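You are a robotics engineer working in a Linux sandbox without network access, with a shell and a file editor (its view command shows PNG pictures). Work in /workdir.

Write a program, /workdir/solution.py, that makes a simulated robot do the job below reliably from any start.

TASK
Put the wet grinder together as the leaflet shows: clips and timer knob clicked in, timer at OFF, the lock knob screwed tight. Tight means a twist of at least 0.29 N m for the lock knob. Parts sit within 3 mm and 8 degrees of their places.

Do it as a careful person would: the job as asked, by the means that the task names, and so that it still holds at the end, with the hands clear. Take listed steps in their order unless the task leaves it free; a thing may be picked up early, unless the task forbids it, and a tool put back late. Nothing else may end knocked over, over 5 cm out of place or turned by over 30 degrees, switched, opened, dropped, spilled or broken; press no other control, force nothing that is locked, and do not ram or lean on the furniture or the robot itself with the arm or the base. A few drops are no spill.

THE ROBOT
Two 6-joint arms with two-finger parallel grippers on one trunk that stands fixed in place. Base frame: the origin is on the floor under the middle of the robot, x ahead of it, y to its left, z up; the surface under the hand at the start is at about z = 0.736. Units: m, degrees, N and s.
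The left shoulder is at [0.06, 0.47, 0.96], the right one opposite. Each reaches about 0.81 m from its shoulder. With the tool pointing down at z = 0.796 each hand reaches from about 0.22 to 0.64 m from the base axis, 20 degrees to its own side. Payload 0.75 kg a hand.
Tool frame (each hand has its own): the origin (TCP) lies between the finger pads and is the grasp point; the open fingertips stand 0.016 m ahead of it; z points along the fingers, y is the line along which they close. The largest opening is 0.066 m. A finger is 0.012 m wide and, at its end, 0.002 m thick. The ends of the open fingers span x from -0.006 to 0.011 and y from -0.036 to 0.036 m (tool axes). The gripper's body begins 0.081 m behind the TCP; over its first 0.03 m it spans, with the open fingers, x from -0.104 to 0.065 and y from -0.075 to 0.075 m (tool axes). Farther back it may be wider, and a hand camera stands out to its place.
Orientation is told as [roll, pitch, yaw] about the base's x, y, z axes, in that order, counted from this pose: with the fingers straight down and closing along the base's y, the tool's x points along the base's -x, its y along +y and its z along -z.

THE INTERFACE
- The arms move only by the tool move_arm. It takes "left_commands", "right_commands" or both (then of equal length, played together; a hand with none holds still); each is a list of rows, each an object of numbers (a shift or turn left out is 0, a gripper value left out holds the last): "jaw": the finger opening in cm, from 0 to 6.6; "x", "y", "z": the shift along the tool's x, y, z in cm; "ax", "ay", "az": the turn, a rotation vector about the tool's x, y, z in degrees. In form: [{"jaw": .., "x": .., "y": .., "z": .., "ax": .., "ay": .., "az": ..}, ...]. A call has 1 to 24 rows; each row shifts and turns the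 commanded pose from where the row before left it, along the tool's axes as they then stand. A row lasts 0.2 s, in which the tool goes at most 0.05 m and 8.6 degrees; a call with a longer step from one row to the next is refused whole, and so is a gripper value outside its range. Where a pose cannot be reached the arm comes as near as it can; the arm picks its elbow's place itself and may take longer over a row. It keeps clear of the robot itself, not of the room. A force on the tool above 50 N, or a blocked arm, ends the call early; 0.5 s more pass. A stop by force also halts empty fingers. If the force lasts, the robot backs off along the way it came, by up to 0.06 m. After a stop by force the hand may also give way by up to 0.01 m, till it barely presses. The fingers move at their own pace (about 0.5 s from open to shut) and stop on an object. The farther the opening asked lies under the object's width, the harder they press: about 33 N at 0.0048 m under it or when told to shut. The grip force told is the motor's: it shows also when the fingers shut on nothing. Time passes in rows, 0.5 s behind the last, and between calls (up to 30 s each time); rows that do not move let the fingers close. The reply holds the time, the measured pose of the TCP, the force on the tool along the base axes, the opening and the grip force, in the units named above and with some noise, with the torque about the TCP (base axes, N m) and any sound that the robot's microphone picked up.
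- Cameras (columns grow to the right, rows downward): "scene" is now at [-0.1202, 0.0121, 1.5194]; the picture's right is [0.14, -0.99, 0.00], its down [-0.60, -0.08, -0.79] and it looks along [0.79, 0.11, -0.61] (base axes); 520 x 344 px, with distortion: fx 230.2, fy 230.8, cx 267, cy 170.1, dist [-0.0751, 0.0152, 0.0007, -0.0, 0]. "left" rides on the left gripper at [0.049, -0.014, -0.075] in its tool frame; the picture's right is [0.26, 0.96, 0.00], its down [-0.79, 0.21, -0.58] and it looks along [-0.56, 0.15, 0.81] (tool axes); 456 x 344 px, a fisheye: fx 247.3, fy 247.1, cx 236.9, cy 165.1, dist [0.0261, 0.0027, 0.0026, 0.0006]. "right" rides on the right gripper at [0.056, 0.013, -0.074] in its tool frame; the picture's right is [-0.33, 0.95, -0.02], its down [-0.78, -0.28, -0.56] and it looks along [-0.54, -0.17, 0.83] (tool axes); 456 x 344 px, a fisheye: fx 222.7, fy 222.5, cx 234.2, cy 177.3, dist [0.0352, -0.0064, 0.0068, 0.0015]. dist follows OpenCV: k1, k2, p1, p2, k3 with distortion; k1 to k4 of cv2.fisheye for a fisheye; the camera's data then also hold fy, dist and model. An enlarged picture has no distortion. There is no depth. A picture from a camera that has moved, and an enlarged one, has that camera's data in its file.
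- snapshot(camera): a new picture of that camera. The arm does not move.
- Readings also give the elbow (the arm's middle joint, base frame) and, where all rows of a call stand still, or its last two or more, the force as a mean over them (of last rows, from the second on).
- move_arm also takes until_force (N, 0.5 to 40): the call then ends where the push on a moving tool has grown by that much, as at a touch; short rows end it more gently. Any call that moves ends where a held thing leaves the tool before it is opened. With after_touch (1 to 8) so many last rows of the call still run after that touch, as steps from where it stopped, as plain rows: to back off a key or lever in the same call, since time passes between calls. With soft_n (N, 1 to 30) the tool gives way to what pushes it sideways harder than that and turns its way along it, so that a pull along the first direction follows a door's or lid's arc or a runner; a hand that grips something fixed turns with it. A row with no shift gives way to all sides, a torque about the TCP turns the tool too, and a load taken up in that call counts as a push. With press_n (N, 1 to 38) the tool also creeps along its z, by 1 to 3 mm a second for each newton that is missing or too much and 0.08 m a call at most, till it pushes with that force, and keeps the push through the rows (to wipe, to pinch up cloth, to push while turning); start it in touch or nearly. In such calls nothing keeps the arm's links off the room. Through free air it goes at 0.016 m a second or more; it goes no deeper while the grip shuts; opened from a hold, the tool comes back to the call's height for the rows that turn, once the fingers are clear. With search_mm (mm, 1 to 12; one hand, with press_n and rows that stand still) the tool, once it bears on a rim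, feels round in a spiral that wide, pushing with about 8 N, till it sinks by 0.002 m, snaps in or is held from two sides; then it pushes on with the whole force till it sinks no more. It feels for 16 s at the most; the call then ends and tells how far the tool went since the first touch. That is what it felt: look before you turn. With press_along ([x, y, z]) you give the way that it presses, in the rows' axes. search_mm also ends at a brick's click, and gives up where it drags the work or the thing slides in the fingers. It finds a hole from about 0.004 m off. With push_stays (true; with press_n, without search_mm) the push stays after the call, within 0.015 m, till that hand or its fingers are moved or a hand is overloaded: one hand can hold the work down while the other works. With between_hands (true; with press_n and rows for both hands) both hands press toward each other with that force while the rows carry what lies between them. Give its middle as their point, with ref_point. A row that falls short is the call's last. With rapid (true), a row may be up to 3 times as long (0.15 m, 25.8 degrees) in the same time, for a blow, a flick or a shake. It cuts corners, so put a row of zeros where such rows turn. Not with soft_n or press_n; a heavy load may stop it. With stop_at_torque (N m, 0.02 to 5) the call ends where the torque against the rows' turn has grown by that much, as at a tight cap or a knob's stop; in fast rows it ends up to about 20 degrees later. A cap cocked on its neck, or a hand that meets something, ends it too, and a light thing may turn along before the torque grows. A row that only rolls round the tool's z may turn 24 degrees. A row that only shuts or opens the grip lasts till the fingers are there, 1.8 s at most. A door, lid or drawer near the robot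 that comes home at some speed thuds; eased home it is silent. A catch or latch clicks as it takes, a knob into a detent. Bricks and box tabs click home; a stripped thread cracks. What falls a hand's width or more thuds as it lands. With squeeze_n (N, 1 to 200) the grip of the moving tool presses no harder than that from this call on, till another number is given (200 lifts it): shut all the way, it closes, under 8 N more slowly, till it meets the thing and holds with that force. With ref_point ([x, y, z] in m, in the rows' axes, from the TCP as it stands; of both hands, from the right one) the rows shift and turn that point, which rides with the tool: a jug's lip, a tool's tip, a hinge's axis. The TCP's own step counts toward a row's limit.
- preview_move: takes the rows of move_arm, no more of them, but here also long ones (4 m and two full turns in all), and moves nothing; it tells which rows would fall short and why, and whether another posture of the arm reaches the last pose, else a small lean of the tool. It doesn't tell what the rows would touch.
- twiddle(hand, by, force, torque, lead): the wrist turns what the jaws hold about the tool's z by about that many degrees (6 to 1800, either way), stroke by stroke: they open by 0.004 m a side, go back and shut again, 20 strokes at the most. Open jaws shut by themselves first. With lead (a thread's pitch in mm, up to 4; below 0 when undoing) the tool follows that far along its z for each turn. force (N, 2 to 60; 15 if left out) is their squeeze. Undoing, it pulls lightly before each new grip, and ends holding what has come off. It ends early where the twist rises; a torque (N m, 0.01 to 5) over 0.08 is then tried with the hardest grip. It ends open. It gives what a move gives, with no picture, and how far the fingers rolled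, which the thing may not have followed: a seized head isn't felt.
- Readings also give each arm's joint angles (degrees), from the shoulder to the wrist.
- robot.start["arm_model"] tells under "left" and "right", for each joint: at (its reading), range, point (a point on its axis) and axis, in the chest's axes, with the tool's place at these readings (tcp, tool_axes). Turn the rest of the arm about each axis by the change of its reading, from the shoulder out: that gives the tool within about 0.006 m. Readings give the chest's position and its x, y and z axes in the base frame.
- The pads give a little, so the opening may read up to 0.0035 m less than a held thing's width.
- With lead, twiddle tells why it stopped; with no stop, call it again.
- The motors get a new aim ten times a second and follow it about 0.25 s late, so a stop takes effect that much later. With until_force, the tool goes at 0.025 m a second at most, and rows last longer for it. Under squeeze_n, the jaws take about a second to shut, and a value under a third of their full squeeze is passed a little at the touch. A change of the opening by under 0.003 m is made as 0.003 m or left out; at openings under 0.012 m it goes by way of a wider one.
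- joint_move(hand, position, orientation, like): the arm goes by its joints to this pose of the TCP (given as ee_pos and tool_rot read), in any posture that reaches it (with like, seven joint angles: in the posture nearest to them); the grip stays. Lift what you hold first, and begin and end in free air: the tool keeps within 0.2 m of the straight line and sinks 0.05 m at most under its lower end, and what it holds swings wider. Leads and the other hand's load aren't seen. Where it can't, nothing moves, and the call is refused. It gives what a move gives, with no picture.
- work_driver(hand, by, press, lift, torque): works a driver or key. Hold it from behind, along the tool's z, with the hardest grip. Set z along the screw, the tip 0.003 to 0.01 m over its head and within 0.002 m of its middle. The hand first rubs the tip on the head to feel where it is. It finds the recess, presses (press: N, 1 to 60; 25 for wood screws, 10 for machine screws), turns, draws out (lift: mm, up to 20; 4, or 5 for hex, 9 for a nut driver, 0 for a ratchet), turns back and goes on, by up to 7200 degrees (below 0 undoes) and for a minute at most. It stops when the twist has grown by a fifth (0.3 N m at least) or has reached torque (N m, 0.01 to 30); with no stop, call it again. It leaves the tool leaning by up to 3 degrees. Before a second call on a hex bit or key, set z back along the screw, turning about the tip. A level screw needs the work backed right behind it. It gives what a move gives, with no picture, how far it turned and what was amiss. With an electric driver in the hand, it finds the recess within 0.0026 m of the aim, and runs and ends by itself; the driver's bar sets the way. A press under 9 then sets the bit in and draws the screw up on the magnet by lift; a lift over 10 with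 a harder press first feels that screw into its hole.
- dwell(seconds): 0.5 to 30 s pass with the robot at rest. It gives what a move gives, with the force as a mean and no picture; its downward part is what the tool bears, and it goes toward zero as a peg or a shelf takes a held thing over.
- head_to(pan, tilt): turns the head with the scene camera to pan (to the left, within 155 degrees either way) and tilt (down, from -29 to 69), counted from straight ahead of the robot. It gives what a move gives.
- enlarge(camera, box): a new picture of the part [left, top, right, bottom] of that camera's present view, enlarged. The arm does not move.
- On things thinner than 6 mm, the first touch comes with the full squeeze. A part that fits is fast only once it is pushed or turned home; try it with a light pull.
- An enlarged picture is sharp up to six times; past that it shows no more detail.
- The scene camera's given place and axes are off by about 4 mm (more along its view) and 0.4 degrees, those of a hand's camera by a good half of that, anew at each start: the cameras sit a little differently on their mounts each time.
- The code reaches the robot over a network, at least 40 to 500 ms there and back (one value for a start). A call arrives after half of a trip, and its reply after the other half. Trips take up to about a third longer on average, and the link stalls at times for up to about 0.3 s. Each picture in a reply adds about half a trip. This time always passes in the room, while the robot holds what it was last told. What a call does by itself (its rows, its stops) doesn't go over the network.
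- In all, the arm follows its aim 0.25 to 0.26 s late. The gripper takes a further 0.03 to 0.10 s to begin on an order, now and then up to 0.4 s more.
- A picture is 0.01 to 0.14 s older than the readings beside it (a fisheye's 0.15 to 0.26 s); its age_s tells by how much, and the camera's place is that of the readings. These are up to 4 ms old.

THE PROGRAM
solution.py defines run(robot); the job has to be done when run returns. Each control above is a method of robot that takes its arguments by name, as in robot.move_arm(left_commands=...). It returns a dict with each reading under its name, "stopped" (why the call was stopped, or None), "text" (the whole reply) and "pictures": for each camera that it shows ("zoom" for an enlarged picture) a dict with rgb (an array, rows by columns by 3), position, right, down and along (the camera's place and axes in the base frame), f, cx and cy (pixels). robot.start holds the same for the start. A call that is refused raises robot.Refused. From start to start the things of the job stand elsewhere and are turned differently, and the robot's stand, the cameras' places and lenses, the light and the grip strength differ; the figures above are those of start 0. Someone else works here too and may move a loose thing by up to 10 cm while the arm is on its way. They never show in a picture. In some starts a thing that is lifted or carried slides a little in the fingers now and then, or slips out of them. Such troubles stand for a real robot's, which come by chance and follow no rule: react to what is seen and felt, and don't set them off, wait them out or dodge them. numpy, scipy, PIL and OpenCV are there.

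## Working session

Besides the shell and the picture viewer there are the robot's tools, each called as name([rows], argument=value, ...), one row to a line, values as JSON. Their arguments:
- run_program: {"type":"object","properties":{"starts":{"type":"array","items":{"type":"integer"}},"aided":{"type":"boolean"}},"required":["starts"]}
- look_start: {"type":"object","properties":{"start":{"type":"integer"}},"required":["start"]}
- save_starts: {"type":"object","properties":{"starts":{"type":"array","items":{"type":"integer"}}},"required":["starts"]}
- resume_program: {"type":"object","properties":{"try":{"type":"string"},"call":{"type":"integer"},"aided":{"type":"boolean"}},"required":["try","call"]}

Start 0 reads:
time_s: 0.0
left_ee_pos: [0.2753, 0.0903, 1.0714]
left_tool_rot: [0.6, 0.5, -0.1]
left_contact_force: [-0.4, 0.1, 0.7]
left_moment: [0.05, 0.03, 0.0]
left_gripper_width: 0.066
left_grip_force: 0.1
left_joint angles: [60.4, 16.4, 0.0, 66.0, 0.2, 98.4, 60.3]
left_elbow: [0.1299, 0.3471, 1.231]
right_ee_pos: [0.3633, -0.2085, 1.0495]
right_tool_rot: [-0.6, 0.5, 0.0]
right_contact_force: [-0.9, -0.7, -0.6]
right_moment: [0.06, 0.04, 0.0]
right_gripper_width: 0.066
right_grip_force: 0.0
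right_joint angles: [40.8, 8.5, 0.0, 81.2, -0.1, 91.1, 40.8]
right_elbow: [0.1381, -0.402, 1.2479]
chest position: [-0.0001, -0.0001, 0.9601]
chest axes: [[1.0, 0.0, 0.0], [0.0, 1.0, 0.0], [0.0, 0.0, 1.0]]
head pan, tilt: [7.9, 37.4]
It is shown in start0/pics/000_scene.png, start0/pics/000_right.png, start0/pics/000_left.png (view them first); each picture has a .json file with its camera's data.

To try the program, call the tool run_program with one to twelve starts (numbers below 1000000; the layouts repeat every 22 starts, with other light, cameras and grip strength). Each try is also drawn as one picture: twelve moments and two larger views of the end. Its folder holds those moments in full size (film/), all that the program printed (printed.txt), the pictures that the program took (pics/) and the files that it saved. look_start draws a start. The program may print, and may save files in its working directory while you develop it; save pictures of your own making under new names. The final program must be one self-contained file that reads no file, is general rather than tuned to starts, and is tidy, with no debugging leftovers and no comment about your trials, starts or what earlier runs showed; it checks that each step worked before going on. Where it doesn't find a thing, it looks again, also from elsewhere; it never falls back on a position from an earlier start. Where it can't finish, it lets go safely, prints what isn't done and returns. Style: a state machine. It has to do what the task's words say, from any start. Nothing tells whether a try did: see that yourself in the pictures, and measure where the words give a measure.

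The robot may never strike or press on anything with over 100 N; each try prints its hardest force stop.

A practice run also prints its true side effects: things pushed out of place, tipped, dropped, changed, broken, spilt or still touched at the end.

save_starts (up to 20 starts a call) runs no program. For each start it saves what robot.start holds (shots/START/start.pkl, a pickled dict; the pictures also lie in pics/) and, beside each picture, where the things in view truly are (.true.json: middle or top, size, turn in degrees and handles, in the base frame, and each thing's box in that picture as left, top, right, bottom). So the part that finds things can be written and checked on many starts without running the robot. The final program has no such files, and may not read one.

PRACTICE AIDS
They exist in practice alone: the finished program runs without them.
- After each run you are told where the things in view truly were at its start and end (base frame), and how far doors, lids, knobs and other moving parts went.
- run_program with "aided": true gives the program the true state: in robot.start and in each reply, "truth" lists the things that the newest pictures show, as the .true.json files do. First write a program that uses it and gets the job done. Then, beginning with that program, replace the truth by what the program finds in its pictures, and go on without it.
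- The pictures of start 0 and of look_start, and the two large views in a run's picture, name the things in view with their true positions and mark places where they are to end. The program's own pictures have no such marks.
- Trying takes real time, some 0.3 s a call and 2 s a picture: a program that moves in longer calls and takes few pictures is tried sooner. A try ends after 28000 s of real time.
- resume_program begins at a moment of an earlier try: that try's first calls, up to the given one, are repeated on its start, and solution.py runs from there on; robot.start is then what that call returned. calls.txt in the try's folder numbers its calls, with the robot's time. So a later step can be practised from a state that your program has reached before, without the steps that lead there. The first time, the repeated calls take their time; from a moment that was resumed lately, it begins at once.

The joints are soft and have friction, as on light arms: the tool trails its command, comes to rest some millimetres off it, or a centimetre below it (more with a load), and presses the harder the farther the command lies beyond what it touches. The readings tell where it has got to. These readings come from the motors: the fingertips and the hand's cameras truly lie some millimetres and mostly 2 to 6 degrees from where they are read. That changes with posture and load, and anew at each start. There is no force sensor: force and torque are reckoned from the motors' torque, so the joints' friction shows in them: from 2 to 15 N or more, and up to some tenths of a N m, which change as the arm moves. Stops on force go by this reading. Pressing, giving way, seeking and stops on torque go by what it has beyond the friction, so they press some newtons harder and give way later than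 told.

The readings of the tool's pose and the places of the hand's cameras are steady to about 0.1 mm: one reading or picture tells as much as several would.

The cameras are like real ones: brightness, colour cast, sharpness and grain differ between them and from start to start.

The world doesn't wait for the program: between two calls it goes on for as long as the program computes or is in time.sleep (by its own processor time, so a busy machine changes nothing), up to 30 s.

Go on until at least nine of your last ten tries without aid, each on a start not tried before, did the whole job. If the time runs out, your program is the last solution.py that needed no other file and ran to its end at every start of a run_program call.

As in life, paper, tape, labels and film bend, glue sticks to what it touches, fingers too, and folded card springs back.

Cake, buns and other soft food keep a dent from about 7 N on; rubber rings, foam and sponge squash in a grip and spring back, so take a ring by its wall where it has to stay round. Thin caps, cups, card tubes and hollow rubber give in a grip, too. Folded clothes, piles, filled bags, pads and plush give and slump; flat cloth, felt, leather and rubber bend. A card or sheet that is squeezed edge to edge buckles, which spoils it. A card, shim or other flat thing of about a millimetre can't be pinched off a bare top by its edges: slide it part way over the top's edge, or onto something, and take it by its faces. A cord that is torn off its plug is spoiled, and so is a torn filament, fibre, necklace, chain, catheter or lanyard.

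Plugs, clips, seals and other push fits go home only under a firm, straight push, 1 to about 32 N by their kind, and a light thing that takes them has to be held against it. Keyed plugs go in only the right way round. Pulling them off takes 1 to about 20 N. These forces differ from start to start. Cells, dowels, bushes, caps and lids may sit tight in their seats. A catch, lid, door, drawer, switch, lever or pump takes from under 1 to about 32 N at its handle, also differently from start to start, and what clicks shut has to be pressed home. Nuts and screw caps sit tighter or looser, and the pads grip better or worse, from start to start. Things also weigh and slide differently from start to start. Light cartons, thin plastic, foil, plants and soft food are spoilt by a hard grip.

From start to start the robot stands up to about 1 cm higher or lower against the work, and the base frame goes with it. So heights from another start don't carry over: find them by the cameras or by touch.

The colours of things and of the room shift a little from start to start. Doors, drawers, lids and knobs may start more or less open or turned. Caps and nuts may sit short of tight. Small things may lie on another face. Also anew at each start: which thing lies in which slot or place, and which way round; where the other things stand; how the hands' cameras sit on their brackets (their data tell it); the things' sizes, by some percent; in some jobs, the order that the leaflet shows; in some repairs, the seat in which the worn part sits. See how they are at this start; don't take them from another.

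```bash
cd /workdir; ls -laR . | head -50; for f in start0/pics/*.json; do echo $f; cat $f; echo; done; nproc; free -g; python3 -c "import cv2,scipy,numpy;print(cv2.__version__,scipy.__version__,numpy.__version__)"
```

```text
.:
total 16
drwxr-xr-x  4 agent agent 4096 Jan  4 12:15 .
drwxr-xr-x 22 root  root  4096 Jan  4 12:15 ..
drwxr-xr-x  2 agent agent 4096 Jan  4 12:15 pics
drwxr-xr-x  3 agent agent 4096 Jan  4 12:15 start0

./pics:
total 8
drwxr-xr-x 2 agent agent 4096 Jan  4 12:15 .
drwxr-xr-x 4 agent agent 4096 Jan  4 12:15 ..

./start0:
total 12
drwxr-xr-x 3 agent agent 4096 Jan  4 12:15 .
drwxr-xr-x 4 agent agent 4096 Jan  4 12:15 ..
drwxr-xr-x 2 agent agent 4096 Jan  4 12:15 pics

./start0/pics:
total 716
drwxr-xr-x 2 agent agent   4096 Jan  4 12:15 .
drwxr-xr-x 3 agent agent   4096 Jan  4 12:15 ..
-rw-r--r-- 1 agent agent    270 Jan  1  1970 000_left.json
-rw-r--r-- 1 agent agent 212652 Jan  1  1970 000_left.png
-rw-r--r-- 1 agent agent    274 Jan  1  1970 000_right.json
-rw-r--r-- 1 agent agent 239534 Jan  1  1970 000_right.png
-rw-r--r-- 1 agent agent    275 Jan  1  1970 000_scene.json
-rw-r--r-- 1 agent agent 257179 Jan  1  1970 000_scene.png
start0/pics/000_left.json
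{"position": [0.2278, 0.0753, 1.1464], "right": [-0.262, 0.965, 0.0132], "down": [0.791, 0.2068, 0.5759], "along": [0.5531, 0.1613, -0.8174], "f": 247.3, "cx": 236.9, "cy": 165.1, "fy": 247.1, "dist": [0.0261, 0.0027, 0.0026, 0.0006], "model": "fisheye", "age_s": 0.175}
start0/pics/000_right.json
{"position": [0.3087, -0.1953, 1.1229], "right": [0.3259, 0.9454, 0.0025], "down": [0.7828, -0.2713, 0.56], "along": [0.5301, -0.1806, -0.8285], "f": 222.7, "cx": 234.2, "cy": 177.3, "fy": 222.5, "dist": [0.0352, -0.0064, 0.0068, 0.0015], "model": "fisheye", "age_s": 0.193}
start0/pics/000_scene.json
{"position": [-0.1202, 0.0121, 1.5194], "right": [0.1376, -0.9905, 0.0], "down": [-0.6018, -0.0836, -0.7943], "along": [0.7867, 0.1093, -0.6075], "f": 230.2, "cx": 267.0, "cy": 170.1, "fy": 230.8, "dist": [-0.0751, 0.0152, 0.0007, -0.0, 0], "model": "radial", "age_s": 0.141}
2
               total        used        free      shared  buff/cache   available
Mem:               3           0           3           0           0           3
Swap:              0           0           0
4.12.0 1.16.1 2.3.5
```

View /workdir/start0/pics/000_scene.png

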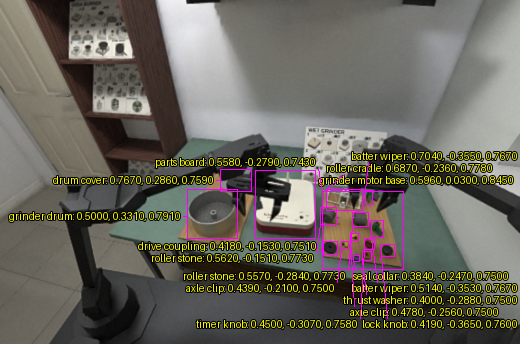

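View /workdir/start0/pics/000_right.png

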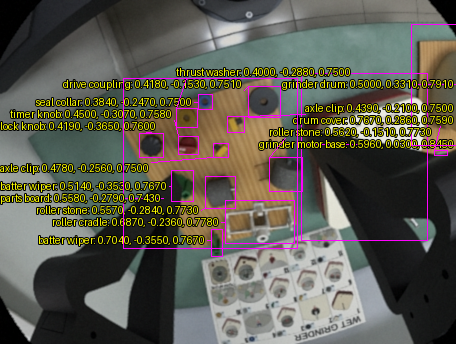

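View /workdir/start0/pics/000_left.png

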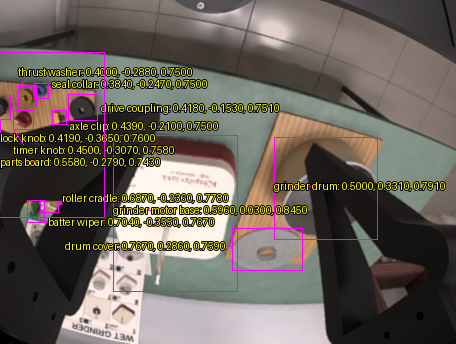

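save_starts(starts=[0,1,2,3,4,5,6,7,8,9,10,11])

```text
shots/0: start.pkl, pics/000_scene.true.json, pics/000_right.true.json, pics/000_left.true.json
shots/1: start.pkl, pics/000_scene.true.json, pics/000_right.true.json, pics/000_left.true.json
shots/2: start.pkl, pics/000_scene.true.json, pics/000_right.true.json, pics/000_left.true.json
shots/3: start.pkl, pics/000_scene.true.json, pics/000_right.true.json, pics/000_left.true.json
shots/4: start.pkl, pics/000_scene.true.json, pics/000_right.true.json, pics/000_left.true.json
shots/5: start.pkl, pics/000_scene.true.json, pics/000_right.true.json, pics/000_left.true.json
shots/6: start.pkl, pics/000_scene.true.json, pics/000_right.true.json, pics/000_left.true.json
shots/7: start.pkl, pics/000_scene.true.json, pics/000_right.true.json, pics/000_left.true.json
shots/8: start.pkl, pics/000_scene.true.json, pics/000_right.true.json, pics/000_left.true.json
shots/9: start.pkl, pics/000_scene.true.json, pics/000_right.true.json, pics/000_left.true.json
shots/10: start.pkl, pics/000_scene.true.json, pics/000_right.true.json, pics/000_left.true.json
shots/11: start.pkl, pics/000_scene.true.json, pics/000_right.true.json, pics/000_left.true.json
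```

look_start(start=0)

```text
time_s: 0.0
left_ee_pos: [0.2753, 0.0903, 1.0714]
left_tool_rot: [0.6, 0.5, -0.1]
left_contact_force: [-0.4, 0.1, 0.7]
left_moment: [0.05, 0.03, 0.0]
left_gripper_width: 0.066
left_grip_force: 0.1
left_joint angles: [60.4, 16.4, 0.0, 66.0, 0.2, 98.4, 60.3]
left_elbow: [0.1299, 0.3471, 1.231]
right_ee_pos: [0.3633, -0.2085, 1.0495]
right_tool_rot: [-0.6, 0.5, 0.0]
right_contact_force: [-0.9, -0.7, -0.6]
right_moment: [0.06, 0.04, 0.0]
right_gripper_width: 0.066
right_grip_force: 0.0
right_joint angles: [40.8, 8.5, 0.0, 81.2, -0.1, 91.1, 40.8]
right_elbow: [0.1381, -0.402, 1.2479]
chest position: [-0.0001, -0.0001, 0.9601]
chest axes: [[1.0, 0.0, 0.0], [0.0, 1.0, 0.0], [0.0, 0.0, 1.0]]
head pan, tilt: [7.9, 37.4]
pictures: runs/002_start0/pics/000_scene.png, runs/002_start0/pics/000_right.png, runs/002_start0/pics/000_left.png
```

```bash
cd /workdir; ls -R shots/0 runs; cat shots/0/pics/000_scene.true.json; echo; python3 -c "
import pickle
d=pickle.load(open('shots/0/start.pkl','rb'))
for k,v in d.items():
    if k!='pictures': print(k, v)
    else:
        for c,p in v.items(): print(c,{a:(b if a!='rgb' else b.shape) for a,b in p.items()})
"
```

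```text
runs:
002_start0

runs/002_start0:
pics

runs/002_start0/pics:
000_left.json
000_left.png
000_right.json
000_right.png
000_scene.json
000_scene.png

shots/0:
pics
start.pkl

shots/0/pics:
000_left.json
000_left.png
000_left.true.json
000_right.json
000_right.png
000_right.true.json
000_scene.json
000_scene.png
000_scene.true.json
{"time_s": 0.0, "things": [{"name": "grinder motor base", "centre": [0.596, 0.03, 0.845], "size": [0.242, 0.275, 0.218], "yaw": -89.0, "tilt": 0, "foot_top_z": [0.736, 0.954], "box": [255, 170, 315, 238]}, {"name": "drive coupling", "centre": [0.418, -0.153, 0.751], "size": [0.052, 0.05, 0.012], "yaw": 49.0, "tilt": 0, "foot_top_z": [0.746, 0.757], "box": [323, 241, 337, 254]}, {"name": "grinder drum", "centre": [0.5, 0.331, 0.791], "size": [0.191, 0.191, 0.089], "yaw": 11.0, "tilt": 0, "foot_top_z": [0.746, 0.835], "box": [187, 189, 237, 238]}, {"name": "seal collar", "centre": [0.384, -0.247, 0.75], "size": [0.023, 0.022, 0.01], "yaw": -4.0, "tilt": 0, "foot_top_z": [0.746, 0.755], "box": [353, 255, 359, 261]}, {"name": "roller cradle", "centre": [0.687, -0.236, 0.778], "size": [0.153, 0.112, 0.064], "yaw": 76.0, "tilt": 0, "foot_top_z": [0.746, 0.81], "box": [326, 189, 362, 210]}, {"name": "roller stone", "centre": [0.562, -0.151, 0.773], "size": [0.061, 0.056, 0.056], "yaw": 152.0, "tilt": 11, "foot_top_z": [0.74, 0.806], "box": [320, 207, 336, 224]}, {"name": "batter wiper", "centre": [0.704, -0.355, 0.767], "size": [0.02, 0.051, 0.043], "yaw": 80.0, "tilt": 0, "foot_top_z": [0.746, 0.788], "box": [365, 190, 372, 204]}, {"name": "roller stone", "centre": [0.557, -0.284, 0.773], "size": [0.061, 0.056, 0.056], "yaw": 85.0, "tilt": 10, "foot_top_z": [0.741, 0.806], "box": [352, 212, 368, 226]}, {"name": "batter wiper", "centre": [0.514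, -0.353, 0.767], "size": [0.02, 0.051, 0.043], "yaw": 113.0, "tilt": 0, "foot_top_z": [0.746, 0.788], "box": [371, 220, 383, 237]}, {"name": "thrust washer", "centre": [0.4, -0.288, 0.75], "size": [0.033, 0.031, 0.009], "yaw": -83.0, "tilt": 0, "foot_top_z": [0.746, 0.754], "box": [362, 251, 371, 260]}, {"name": "drum cover", "centre": [0.767, 0.286, 0.759], "size": [0.194, 0.194, 0.025], "yaw": -15.0, "tilt": 0, "foot_top_z": [0.746, 0.771], "box": [220, 169, 251, 191]}, {"name": "axle clip", "centre": [0.439, -0.21, 0.75], "size": [0.01, 0.025, 0.023], "yaw": 93.0, "tilt": 90, "foot_top_z": [0.746, 0.755], "box": [341, 241, 348, 248]}, {"name": "axle clip", "centre": [0.478, -0.256, 0.75], "size": [0.01, 0.025, 0.023], "yaw": -153.0, "tilt": 90, "foot_top_z": [0.746, 0.755], "box": [350, 233, 358, 240]}, {"name": "lock knob", "centre": [0.419, -0.365, 0.76], "size": [0.041, 0.041, 0.028], "yaw": -104.0, "tilt": 0, "foot_top_z": [0.746, 0.774], "box": [381, 244, 394, 256]}, {"name": "timer knob", "centre": [0.45, -0.307, 0.758], "size": [0.035, 0.033, 0.024], "yaw": 152.0, "tilt": 0, "foot_top_z": [0.746, 0.77], "box": [364, 238, 374, 249]}, {"name": "parts board", "centre": [0.558, -0.279, 0.743], "size": [0.286, 0.367, 0.013], "yaw": -93.0, "tilt": 0, "foot_top_z": [0.736, 0.749], "box": [322, 191, 403, 269]}]}
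stopped None
text time_s: 0.0
left_ee_pos: [0.2753, 0.0903, 1.0714]
left_tool_rot: [0.6, 0.5, -0.1]
left_contact_force: [-0.4, 0.1, 0.7]
left_moment: [0.05, 0.03, 0.0]
left_gripper_width: 0.066
left_grip_force: 0.1
left_joint angles: [60.4, 16.4, 0.0, 66.0, 0.2, 98.4, 60.3]
left_elbow: [0.1299, 0.3471, 1.231]
right_ee_pos: [0.3633, -0.2085, 1.0495]
right_tool_rot: [-0.6, 0.5, 0.0]
right_contact_force: [-0.9, -0.7, -0.6]
right_moment: [0.06, 0.04, 0.0]
right_gripper_width: 0.066
right_grip_force: 0.0
right_joint angles: [40.8, 8.5, 0.0, 81.2, -0.1, 91.1, 40.8]
right_elbow: [0.1381, -0.402, 1.2479]
chest position: [-0.0001, -0.0001, 0.9601]
chest axes: [[1.0, 0.0, 0.0], [0.0, 1.0, 0.0], [0.0, 0.0, 1.0]]
head pan, tilt: [7.9, 37.4]
time_s 0.0
left_ee_pos [0.2753, 0.0903, 1.0714]
left_tool_rot [0.6, 0.5, -0.1]
left_contact_force [-0.4, 0.1, 0.7]
left_moment [0.05, 0.03, 0.0]
left_gripper_width 0.066
left_grip_force 0.1
left_joint angles [60.4, 16.4, 0.0, 66.0, 0.2, 98.4, 60.3]
left_elbow [0.1299, 0.3471, 1.231]
right_ee_pos [0.3633, -0.2085, 1.0495]
right_tool_rot [-0.6, 0.5, 0.0]
right_contact_force [-0.9, -0.7, -0.6]
right_moment [0.06, 0.04, 0.0]
right_gripper_width 0.066
right_grip_force 0.0
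right_joint angles [40.8, 8.5, 0.0, 81.2, -0.1, 91.1, 40.8]
right_elbow [0.1381, -0.402, 1.2479]
chest position [-0.0001, -0.0001, 0.9601]
chest axes [[1.0, 0.0, 0.0], [0.0, 1.0, 0.0], [0.0, 0.0, 1.0]]
head pan, tilt [7.9, 37.4]
scene {'position': array([-0.1202,  0.0121,  1.5194]), 'right': array([ 0.1376, -0.9905,  0.    ]), 'down': array([-0.6018, -0.0836, -0.7943]), 'along': array([ 0.7867,  0.1093, -0.6075]), 'f': 230.2, 'cx': 267.0, 'cy': 170.1, 'fy': 230.8, 'dist': array([-0.0751,  0.0152,  0.0007, -0.    ,  0.    ]), 'model': 'radial', 'age_s': 0.141, 'rgb': (344, 520, 3)}
right {'position': array([ 0.3087, -0.1953,  1.1229]), 'right': array([0.3259, 0.9454, 0.0025]), 'down': array([ 0.7828, -0.2713,  0.56  ]), 'along': array([ 0.5301, -0.1806, -0.8285]), 'f': 222.7, 'cx': 234.2, 'cy': 177.3, 'fy': 222.5, 'dist': array([ 0.0352, -0.0064,  0.0068,  0.0015]), 'model': 'fisheye', 'age_s': 0.193, 'rgb': (344, 456, 3)}
left {'position': array([0.2278, 0.0753, 1.1464]), 'right': array([-0.262 ,  0.965 ,  0.0132]), 'down': array([0.791 , 0.2068, 0.5759]), 'along': array([ 0.5531,  0.1613, -0.8174]), 'f': 247.3, 'cx': 236.9, 'cy': 165.1, 'fy': 247.1, 'dist': array([0.0261, 0.0027, 0.0026, 0.0006]), 'model': 'fisheye', 'age_s': 0.175, 'rgb': (344, 456, 3)}
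arm_model {'left': {'at': [60.36, 16.35, 0.0, 65.98, 0.17, 98.4, 60.25], 'range': [[-175.0, 175.0], [-104.0, 70.0], [0.0, 0.0], [2.0, 178.0], [-175.0, 175.0], [-105.0, 126.0], [-175.0, 175.0]], 'point': [[0.06, 0.47, -0.048], [0.06, 0.47, 0.0], [0.06, 0.47, 0.0], [0.13, 0.3469, 0.2711], [0.228, 0.1746, 0.2978], [0.277, 0.0885, 0.3111], [0.2761, 0.0895, 0.2064]], 'axis': [[0.0, 0.0, -1.0], [0.8692, 0.4945, 0.0], [0.0, 0.0, 0.0], [0.8692, 0.4945, 0.0], [-0.4901, 0.8614, -0.1333], [0.8694, 0.4941, -0.003], [0.0089, -0.0097, 0.9999]], 'slides': [False, False, False, False, False, False, False], 'tcp': [0.2753, 0.0904, 0.1114], 'tool_axes': [[-1.0, 0.0015, 0.0082], [0.0016, 1.0, 0.0096], [-0.0081, 0.0097, -0.9999]]}, 'right': {'at': [40.82, 8.52, 0.0, 81.22, -0.07, 91.06, 40.77], 'range': [[-175.0, 175.0], [-104.0, 70.0], [0.0, 0.0], [2.0, 178.0], [-175.0, 175.0], [-105.0, 126.0], [-175.0, 175.0]], 'point': [[0.06, -0.47, -0.0481], [0.06, -0.47, 0.0], [0.06, -0.47, 0.0], [0.1382, -0.4024, 0.2879], [0.2896, -0.2717, 0.2888], [0.3653, -0.2064, 0.2892], [0.3642, -0.2074, 0.1845]], 'axis': [[0.0, 0.0, 1.0], [-0.6536, 0.7568, 0.0], [0.0, 0.0, 0.0], [-0.6536, 0.7568, 0.0], [0.7568, 0.6536, 0.0045], [-0.6536, 0.7568, -0.0012], [-0.0098, -0.0101, -0.9999]], 'slides': [False, False, False, False, False, False, False], 'tcp': [0.3634, -0.2084, 0.0895], 'tool_axes': [[-1.0, 0.0, 0.009], [-0.0001, 0.9999, -0.0101], [-0.009, -0.0101, -0.9999]]}}
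```

```bash
cd /workdir; cat > solution.py <<'E'
import pickle
import numpy as np
def run(robot):
    out={}
    # raise hands and move them outward
    r=robot.move_arm(left_commands=[{"y":3,"z":-0.5}]*10,right_commands=[{"y":-2.5,"x":0.5,"z":-0.5}]*10)
    print(r['text']); print(r.keys(), r['pictures'].keys())
    r=robot.head_to(pan=-10,tilt=42)
    print(r['text']); print(r['pictures'].keys())
    print(r.get('truth'))
    r=robot.snapshot(camera='scene')
    print(r['text'])
    for box in [[230,100,350,180],[240,100,300,140],[290,100,350,140],[240,130,300,170],[290,130,350,170],[170,140,260,230],[260,160,350,250],[100,150,190,240]]:
        r=robot.enlarge(camera='scene',box=box)
        print(r['text'], {k:(v if k!='rgb' else v.shape) for k,v in r['pictures']['zoom'].items()})
E
python3 - <<'E'
from PIL import Image
W=Image.new('RGB',(520*3,344*4))
for i in range(12):
    W.paste(Image.open(f'/workdir/shots/{i}/pics/000_scene.png'),(520*(i%3),344*(i//3)))
W.save('/tmp/a.png')
E
```

```text
(no output)
```

View /tmp/a.png

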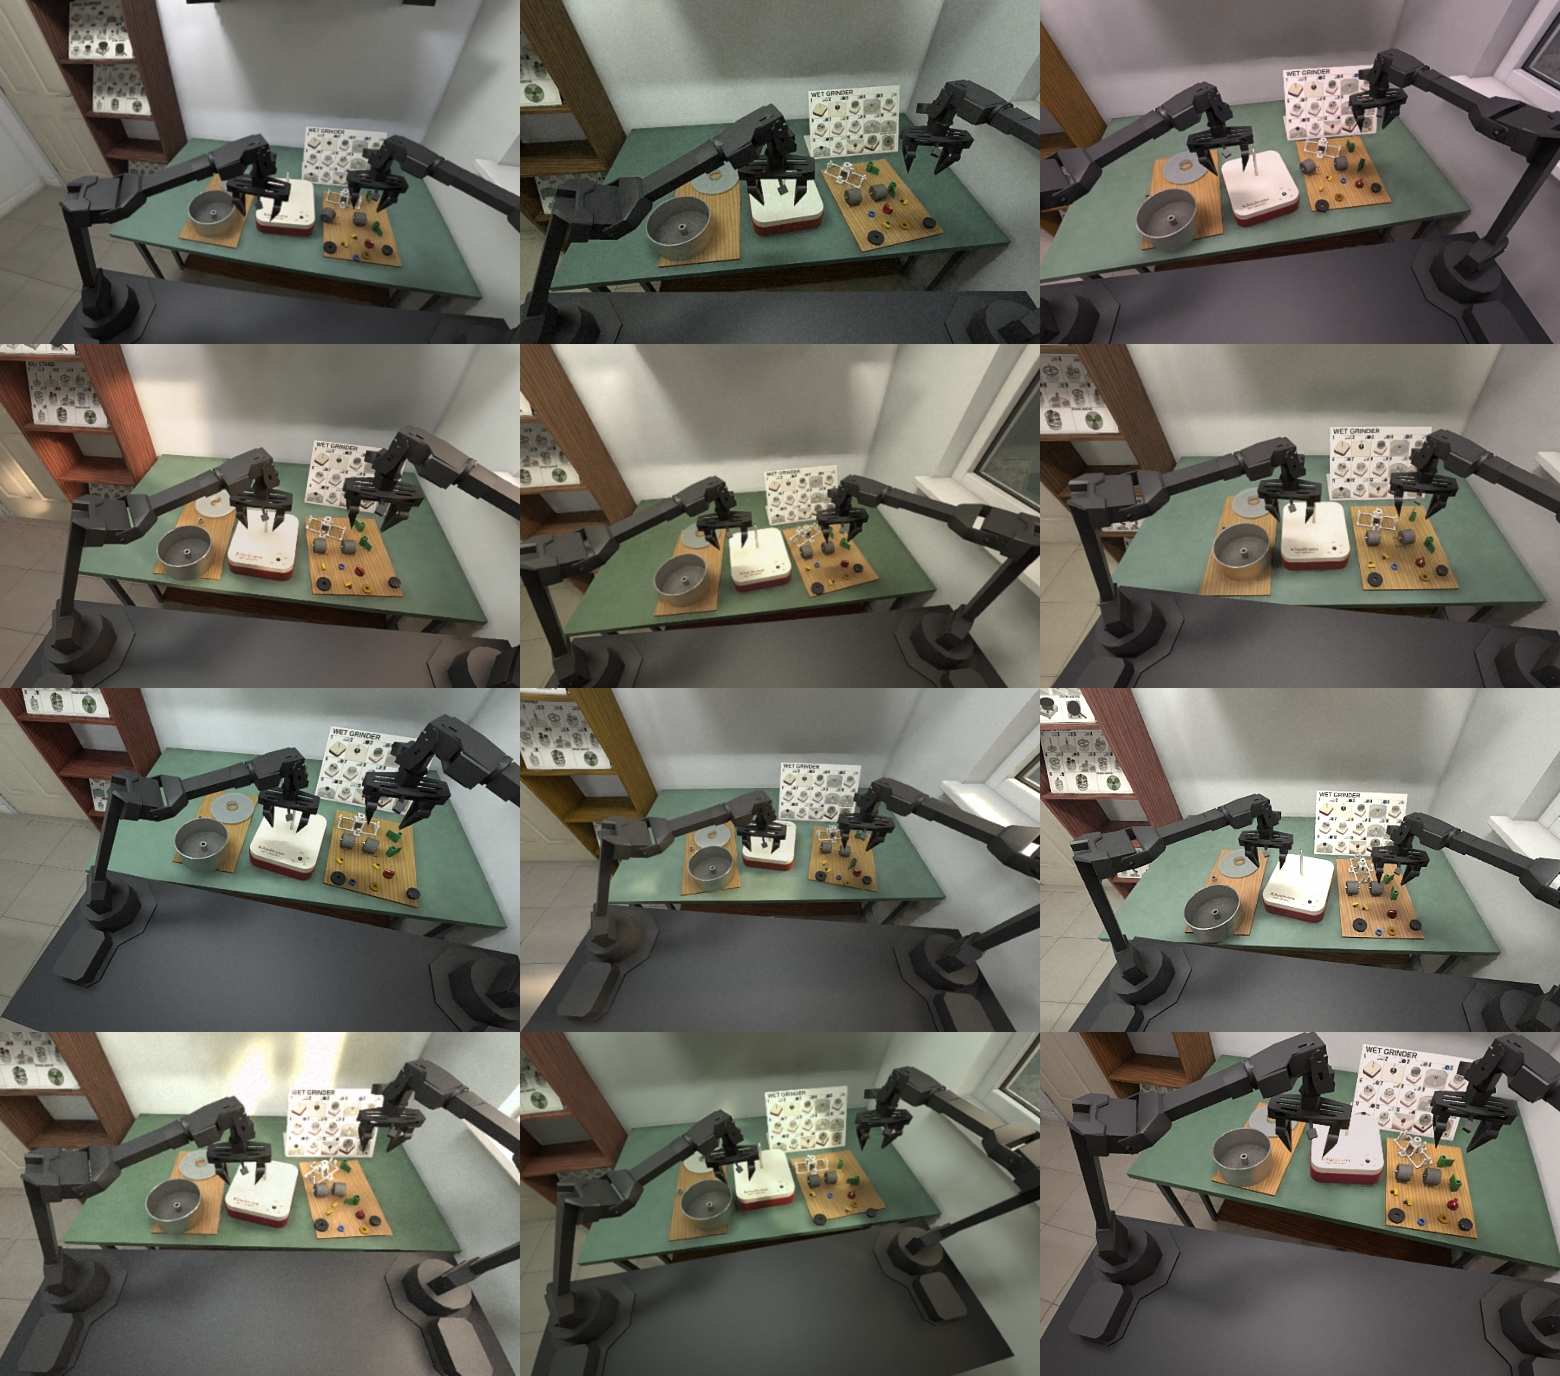

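run_program(starts=[0], aided=true)

```text
start 0: the program ran to its end; ended at 7 s after 11 calls; force stops 0; side effects: none; picture: runs/003_start0/film.png
truly, at the start (base frame, m): grinder motor base middle [0.596, 0.03, 0.845], turned -89.0 degrees; drive coupling middle [0.418, -0.153, 0.751], turned 49.0 degrees; grinder drum middle [0.5, 0.331, 0.791], turned 11.0 degrees; seal collar middle [0.384, -0.247, 0.75], turned -4.0 degrees; roller cradle middle [0.687, -0.236, 0.778], turned 76.0 degrees; roller stone middle [0.562, -0.151, 0.773], turned 152.0 degrees; batter wiper middle [0.704, -0.355, 0.767], turned 80.0 degrees; roller stone middle [0.557, -0.284, 0.773], turned 85.0 degrees; batter wiper middle [0.514, -0.353, 0.767], turned 113.0 degrees; thrust washer middle [0.4, -0.288, 0.75], turned -83.0 degrees; drum cover middle [0.767, 0.286, 0.759], turned -15.0 degrees; axle clip middle [0.439, -0.21, 0.75], turned 93.0 degrees; axle clip middle [0.478, -0.256, 0.75], turned -153.0 degrees; lock knob middle [0.419, -0.365, 0.76], turned -104.0 degrees; timer knob middle [0.45, -0.307, 0.758], turned 152.0 degrees; parts board middle [0.558, -0.279, 0.743], turned -93.0 degrees
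truly, at the end (base frame, m): grinder motor base middle [0.596, 0.03, 0.845], turned -89.0 degrees; drive coupling middle [0.418, -0.153, 0.751], turned 49.0 degrees; grinder drum middle [0.5, 0.331, 0.791], turned 11.0 degrees; seal collar middle [0.384, -0.247, 0.75], turned -4.0 degrees; roller cradle middle [0.687, -0.236, 0.778], turned 76.0 degrees; roller stone middle [0.562, -0.151, 0.773], turned 152.0 degrees; batter wiper middle [0.704, -0.355, 0.767], turned 80.0 degrees; roller stone middle [0.557, -0.284, 0.773], turned 85.0 degrees; batter wiper middle [0.514, -0.353, 0.767], turned 113.0 degrees; pressure sleeve middle [0.635, 0.436, 0.756], turned 179.0 degrees; thrust washer middle [0.4, -0.288, 0.75], turned -83.0 degrees; drum cover middle [0.767, 0.286, 0.759], turned -15.0 degrees; axle clip middle [0.439, -0.21, 0.75], turned 93.0 degrees; axle clip middle [0.478, -0.256, 0.75], turned -153.0 degrees; lock knob middle [0.419, -0.365, 0.76], turned -104.0 degrees; timer knob middle [0.45, -0.307, 0.758], turned 152.0 degrees
w': 152.0, 'tilt': 0, 'foot_top_z': [0.746, 0.77]}]
taken
4.27 times; it has an f, cx and cy of its own {'position': array([-0.1237, -0.0147,  1.5127]), 'right': array([-0.1746, -0.9846,  0.    ]), 'down': array([-0.6577,  0.1166, -0.7442]), 'along': array([ 0.7327, -0.1299, -0.668 ]), 'f': 983.5, 'cx': 159.3, 'cy': 304.0, 'age_s': 0.121, 'rgb': (347, 520, 3)}
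8.56 times; it has an f, cx and cy of its own {'position': array([-0.1237, -0.0147,  1.5127]), 'right': array([-0.1746, -0.9846,  0.    ]), 'down': array([-0.6577,  0.1166, -0.7442]), 'along': array([ 0.7327, -0.1299, -0.668 ]), 'f': 1970.0, 'cx': 234.1, 'cy': 604.0, 'age_s': 0.131, 'rgb': (347, 520, 3)}
8.44 times; it has an f, cx and cy of its own {'position': array([-0.1237, -0.0147,  1.5127]), 'right': array([-0.1746, -0.9846,  0.    ]), 'down': array([-0.6577,  0.1166, -0.7442]), 'along': array([ 0.7327, -0.1299, -0.668 ]), 'f': 1943.7, 'cx': -193.7, 'cy': 600.5, 'age_s': 0.128, 'rgb': (347, 520, 3)}
8.64 times; it has an f, cx and cy of its own {'position': array([-0.1237, -0.0147,  1.5127]), 'right': array([-0.1746, -0.9846,  0.    ]), 'down': array([-0.6577,  0.1166, -0.7442]), 'along': array([ 0.7327, -0.1299, -0.668 ]), 'f': 1989.5, 'cx': 233.8, 'cy': 347.1, 'age_s': 0.117, 'rgb': (347, 520, 3)}
8.53 times; it has an f, cx and cy of its own {'position': array([-0.1237, -0.0147,  1.5127]), 'right': array([-0.1746, -0.9846,  0.    ]), 'down': array([-0.6577,  0.1166, -0.7442]), 'along': array([ 0.7327, -0.1299, -0.668 ]), 'f': 1962.6, 'cx': -196.5, 'cy': 346.3, 'age_s': 0.121, 'rgb': (347, 520, 3)}
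3.80 times; it has an f, cx and cy of its own {'position': array([-0.1237, -0.0147,  1.5127]), 'right': array([-0.1746, -0.9846,  0.    ]), 'down': array([-0.6577,  0.1166, -0.7442]), 'along': array([ 0.7327, -0.1299, -0.668 ]), 'f': 874.5, 'cx': 460.8, 'cy': 115.5, 'age_s': 0.117, 'rgb': (347, 520, 3)}
3.80 times; it has an f, cx and cy of its own {'position': array([-0.1237, -0.0147,  1.5127]), 'right': array([-0.1746, -0.9846,  0.    ]), 'down': array([-0.6577,  0.1166, -0.7442]), 'along': array([ 0.7327, -0.1299, -0.668 ]), 'f': 874.5, 'cx': 112.8, 'cy': 38.4, 'age_s': 0.12, 'rgb': (347, 520, 3)}
3.70 times; it has an f, cx and cy of its own {'position': array([-0.1237, -0.0147,  1.5127]), 'right': array([-0.1746, -0.9846,  0.    ]), 'down': array([-0.6577,  0.1166, -0.7442]), 'along': array([ 0.7327, -0.1299, -0.668 ]), 'f': 851.4, 'cx': 726.5, 'cy': 77.3, 'age_s': 0.12, 'rgb': (347, 520, 3)}
```

```bash
cd /workdir; ls -R runs/003_start0; head -c 3000 runs/003_start0/printed.txt; cat runs/003_start0/calls.txt
mkdir -p tools; cat > tools/mont.py <<'E'
import sys
from PIL import Image, ImageDraw
# usage: mont.py out cols scale files...
out,cols,scale=sys.argv[1],int(sys.argv[2]),float(sys.argv[3])
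fs=sys.argv[4:]
ims=[Image.open(f).convert('RGB') for f in fs]
ims=[i.resize((int(i.width*scale),int(i.height*scale)),Image.BICUBIC) for i in ims]
w=max(i.width for i in ims);h=max(i.height for i in ims)
W=Image.new('RGB',(w*cols,h*((len(ims)+cols-1)//cols)))
for k,i in enumerate(ims):
    d=ImageDraw.Draw(i); t='/'.join(fs[k].split('/')[-3:]).replace('/pics','').replace('.png','')
    d.rectangle([0,0,6*len(t)+2,11],fill=(0,0,0)); d.text((1,0),t,fill=(255,255,0))
    W.paste(i,(w*(k%cols),h*(k//cols)))
W.save(out)
E
python3 tools/mont.py /tmp/a.png 3 1 runs/003_start0/pics/003_scene.png runs/003_start0/pics/*zoom*.png
```

```text
runs/003_start0:
calls.txt
film
film.png
pics
printed.txt
solution.py

runs/003_start0/film:
00_0s.png
01_0s.png
02_0s.png
03_4s.png
04_4s.png
05_4s.png
06_4s.png
07_4s.png
08_4s.png
09_7s.png
10_7s.png
11_7s.png

runs/003_start0/pics:
000_left.json
000_left.png
000_right.json
000_right.png
000_scene.json
000_scene.png
003_scene.json
003_scene.png
004_zoom.json
004_zoom.png
005_zoom.json
005_zoom.png
006_zoom.json
006_zoom.png
007_zoom.json
007_zoom.png
008_zoom.json
008_zoom.png
009_zoom.json
009_zoom.png
010_zoom.json
010_zoom.png
011_zoom.json
011_zoom.png
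time_s: 2.6
left_ee_pos: [0.2801, 0.3902, 1.1218]
left_tool_rot: [0.1, 0.7, -0.1]
left_contact_force: [11.0, -5.9, 6.4]
left_moment: [-0.06, -0.38, 0.06]
left_gripper_width: 0.066
left_grip_force: 0.1
left_joint angles: [19.8, -22.0, 0.0, 100.3, 0.1, 102.4, 19.6]
left_elbow: [0.006, 0.4889, 1.2598]
right_ee_pos: [0.3187, -0.4553, 1.0997]
right_tool_rot: [-0.1, 0.7, 0.1]
right_contact_force: [8.6, 1.3, 2.3]
right_moment: [0.01, -0.39, -0.01]
right_gripper_width: 0.066
right_grip_force: 0.1
right_joint angles: [3.3, -18.0, 0.0, 101.2, -0.1, 97.6, 3.1]
right_elbow: [0.0239, -0.4722, 1.264]
left joints allow a turn about the tool's z of: [190.0, -150.0]
right joints allow a turn about the tool's z of: [170.0, -170.0]
chest position: [-0.0001, -0.0001, 0.9601]
chest axes: [[1.0, 0.0, 0.0], [0.0, 1.0, 0.0], [0.0, 0.0, 1.0]]
head pan, tilt: [7.9, 37.4]
dict_keys(['stopped', 'text', 'time_s', 'left_ee_pos', 'left_tool_rot', 'left_contact_force', 'left_moment', 'left_gripper_width', 'left_grip_force', 'left_joint angles', 'left_elbow', 'right_ee_pos', 'right_tool_rot', 'right_contact_force', 'right_moment', 'right_gripper_width', 'right_grip_force', 'right_joint angles', 'right_elbow', "left joints allow a turn about the tool's z of", "right joints allow a turn about the tool's z of", 'chest position', 'chest axes', 'head pan, tilt', 'truth', 'pictures']) dict_keys([])
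time_s: 4.0
left_ee_pos: [0.2803, 0.3915, 1.1217]
left_tool_rot: [0.1, 0.7, 0.0]
left_contact_force: [9.5, -6.0, 6.1]
left_moment: [-0.04, -0.43, 0.06]
left_gripper_width: 0.066
left_grip_force: 0.1
left_joint angles: [19.5, -22.0, 0.0, 100.3, 0.2, 102.5, 19.5]
left_elbow: [0.006, 0.4889, 1.2598]
right_ee_pos: [0.3183, -0.4564, 1.0999]
right_tool_rot: [-0.1, 0.7, 0.0]
right_contact_force: [8.9, 0.6, 2.5]
right_moment: [-0.02, -0.45, -0.03]
right_gripper_width: 0.066
right_grip_force: 0.1
right_joint angles: [3.0, -18.1, 0.0, 101.2, -0.1, 97.7, 2.9]
right_elbow: [0.0239, -0.4722, 1.264]
chest position: [-0.0001, -0.0001, 0.9601]
chest axes: [[1.0, 0.0, 0.0], [0.0, 1.0, 0.0], [0.0, 0.0, 1.0]]
head pan, tilt: [-10.0, 41.9]
dict_keys([])
[{'name': 'grinder motor base', 'centre': [0.596, 0.03, 0.845], 'size': [0.242, 0.275, 0.218], 'yaw': -89.0, 'tilt': 0, 'foot_top_z': [0.736, 0.954]}, {'name': 'drive coupling', 'centre': [0.418, -0.153, 0.751], 'size': [0.052, 0.05, 0.012], 'yaw': 49.0, 'tilt': 0, 'foot_top_z': [0.746, 0.757]}, {'name': 'grinder drum', 'centre': [0.5, 0.331, 0.791], 'size': [0.191, 0.191, 0.089], 'yaw': 11.0, 'tilt': 0, 'foot_top_z': [0.746, 0.835]}, {'name': 'seal collar', 'centre': [0.384, -0.247, 0.75], 'size': [0.023, 0.022, 0.01], 'yaw': -4.0, 'tilt': 0, 'foot_top_z': [0.746, 0.755]}, {'name': 'roller cradle', 'centre': [0.687, -0.236, 0.778], 'size': [0.153, 0.112, 0.064], 'yaw': 76.0, 'tilt': 0, 'foot_top_z': [0.746, 0.81]}, {'name': 'roller stone', 'centre': [0.562, -0.151, 0.773], 'size': [0.061, 0.056, 0.056], 'yaw': 152.0, 'tilt': 11, 'foot_top_z': [0.74, 0.806]}, {1 2.6 s move_arm
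2 4.0 s head_to
3 4.2 s snapshot
4 4.5 s enlarge
5 4.8 s enlarge
6 5.1 s enlarge
7 5.4 s enlarge
8 5.7 s enlarge
9 6.0 s enlarge
10 6.2 s enlarge
11 6.5 s enlarge
```

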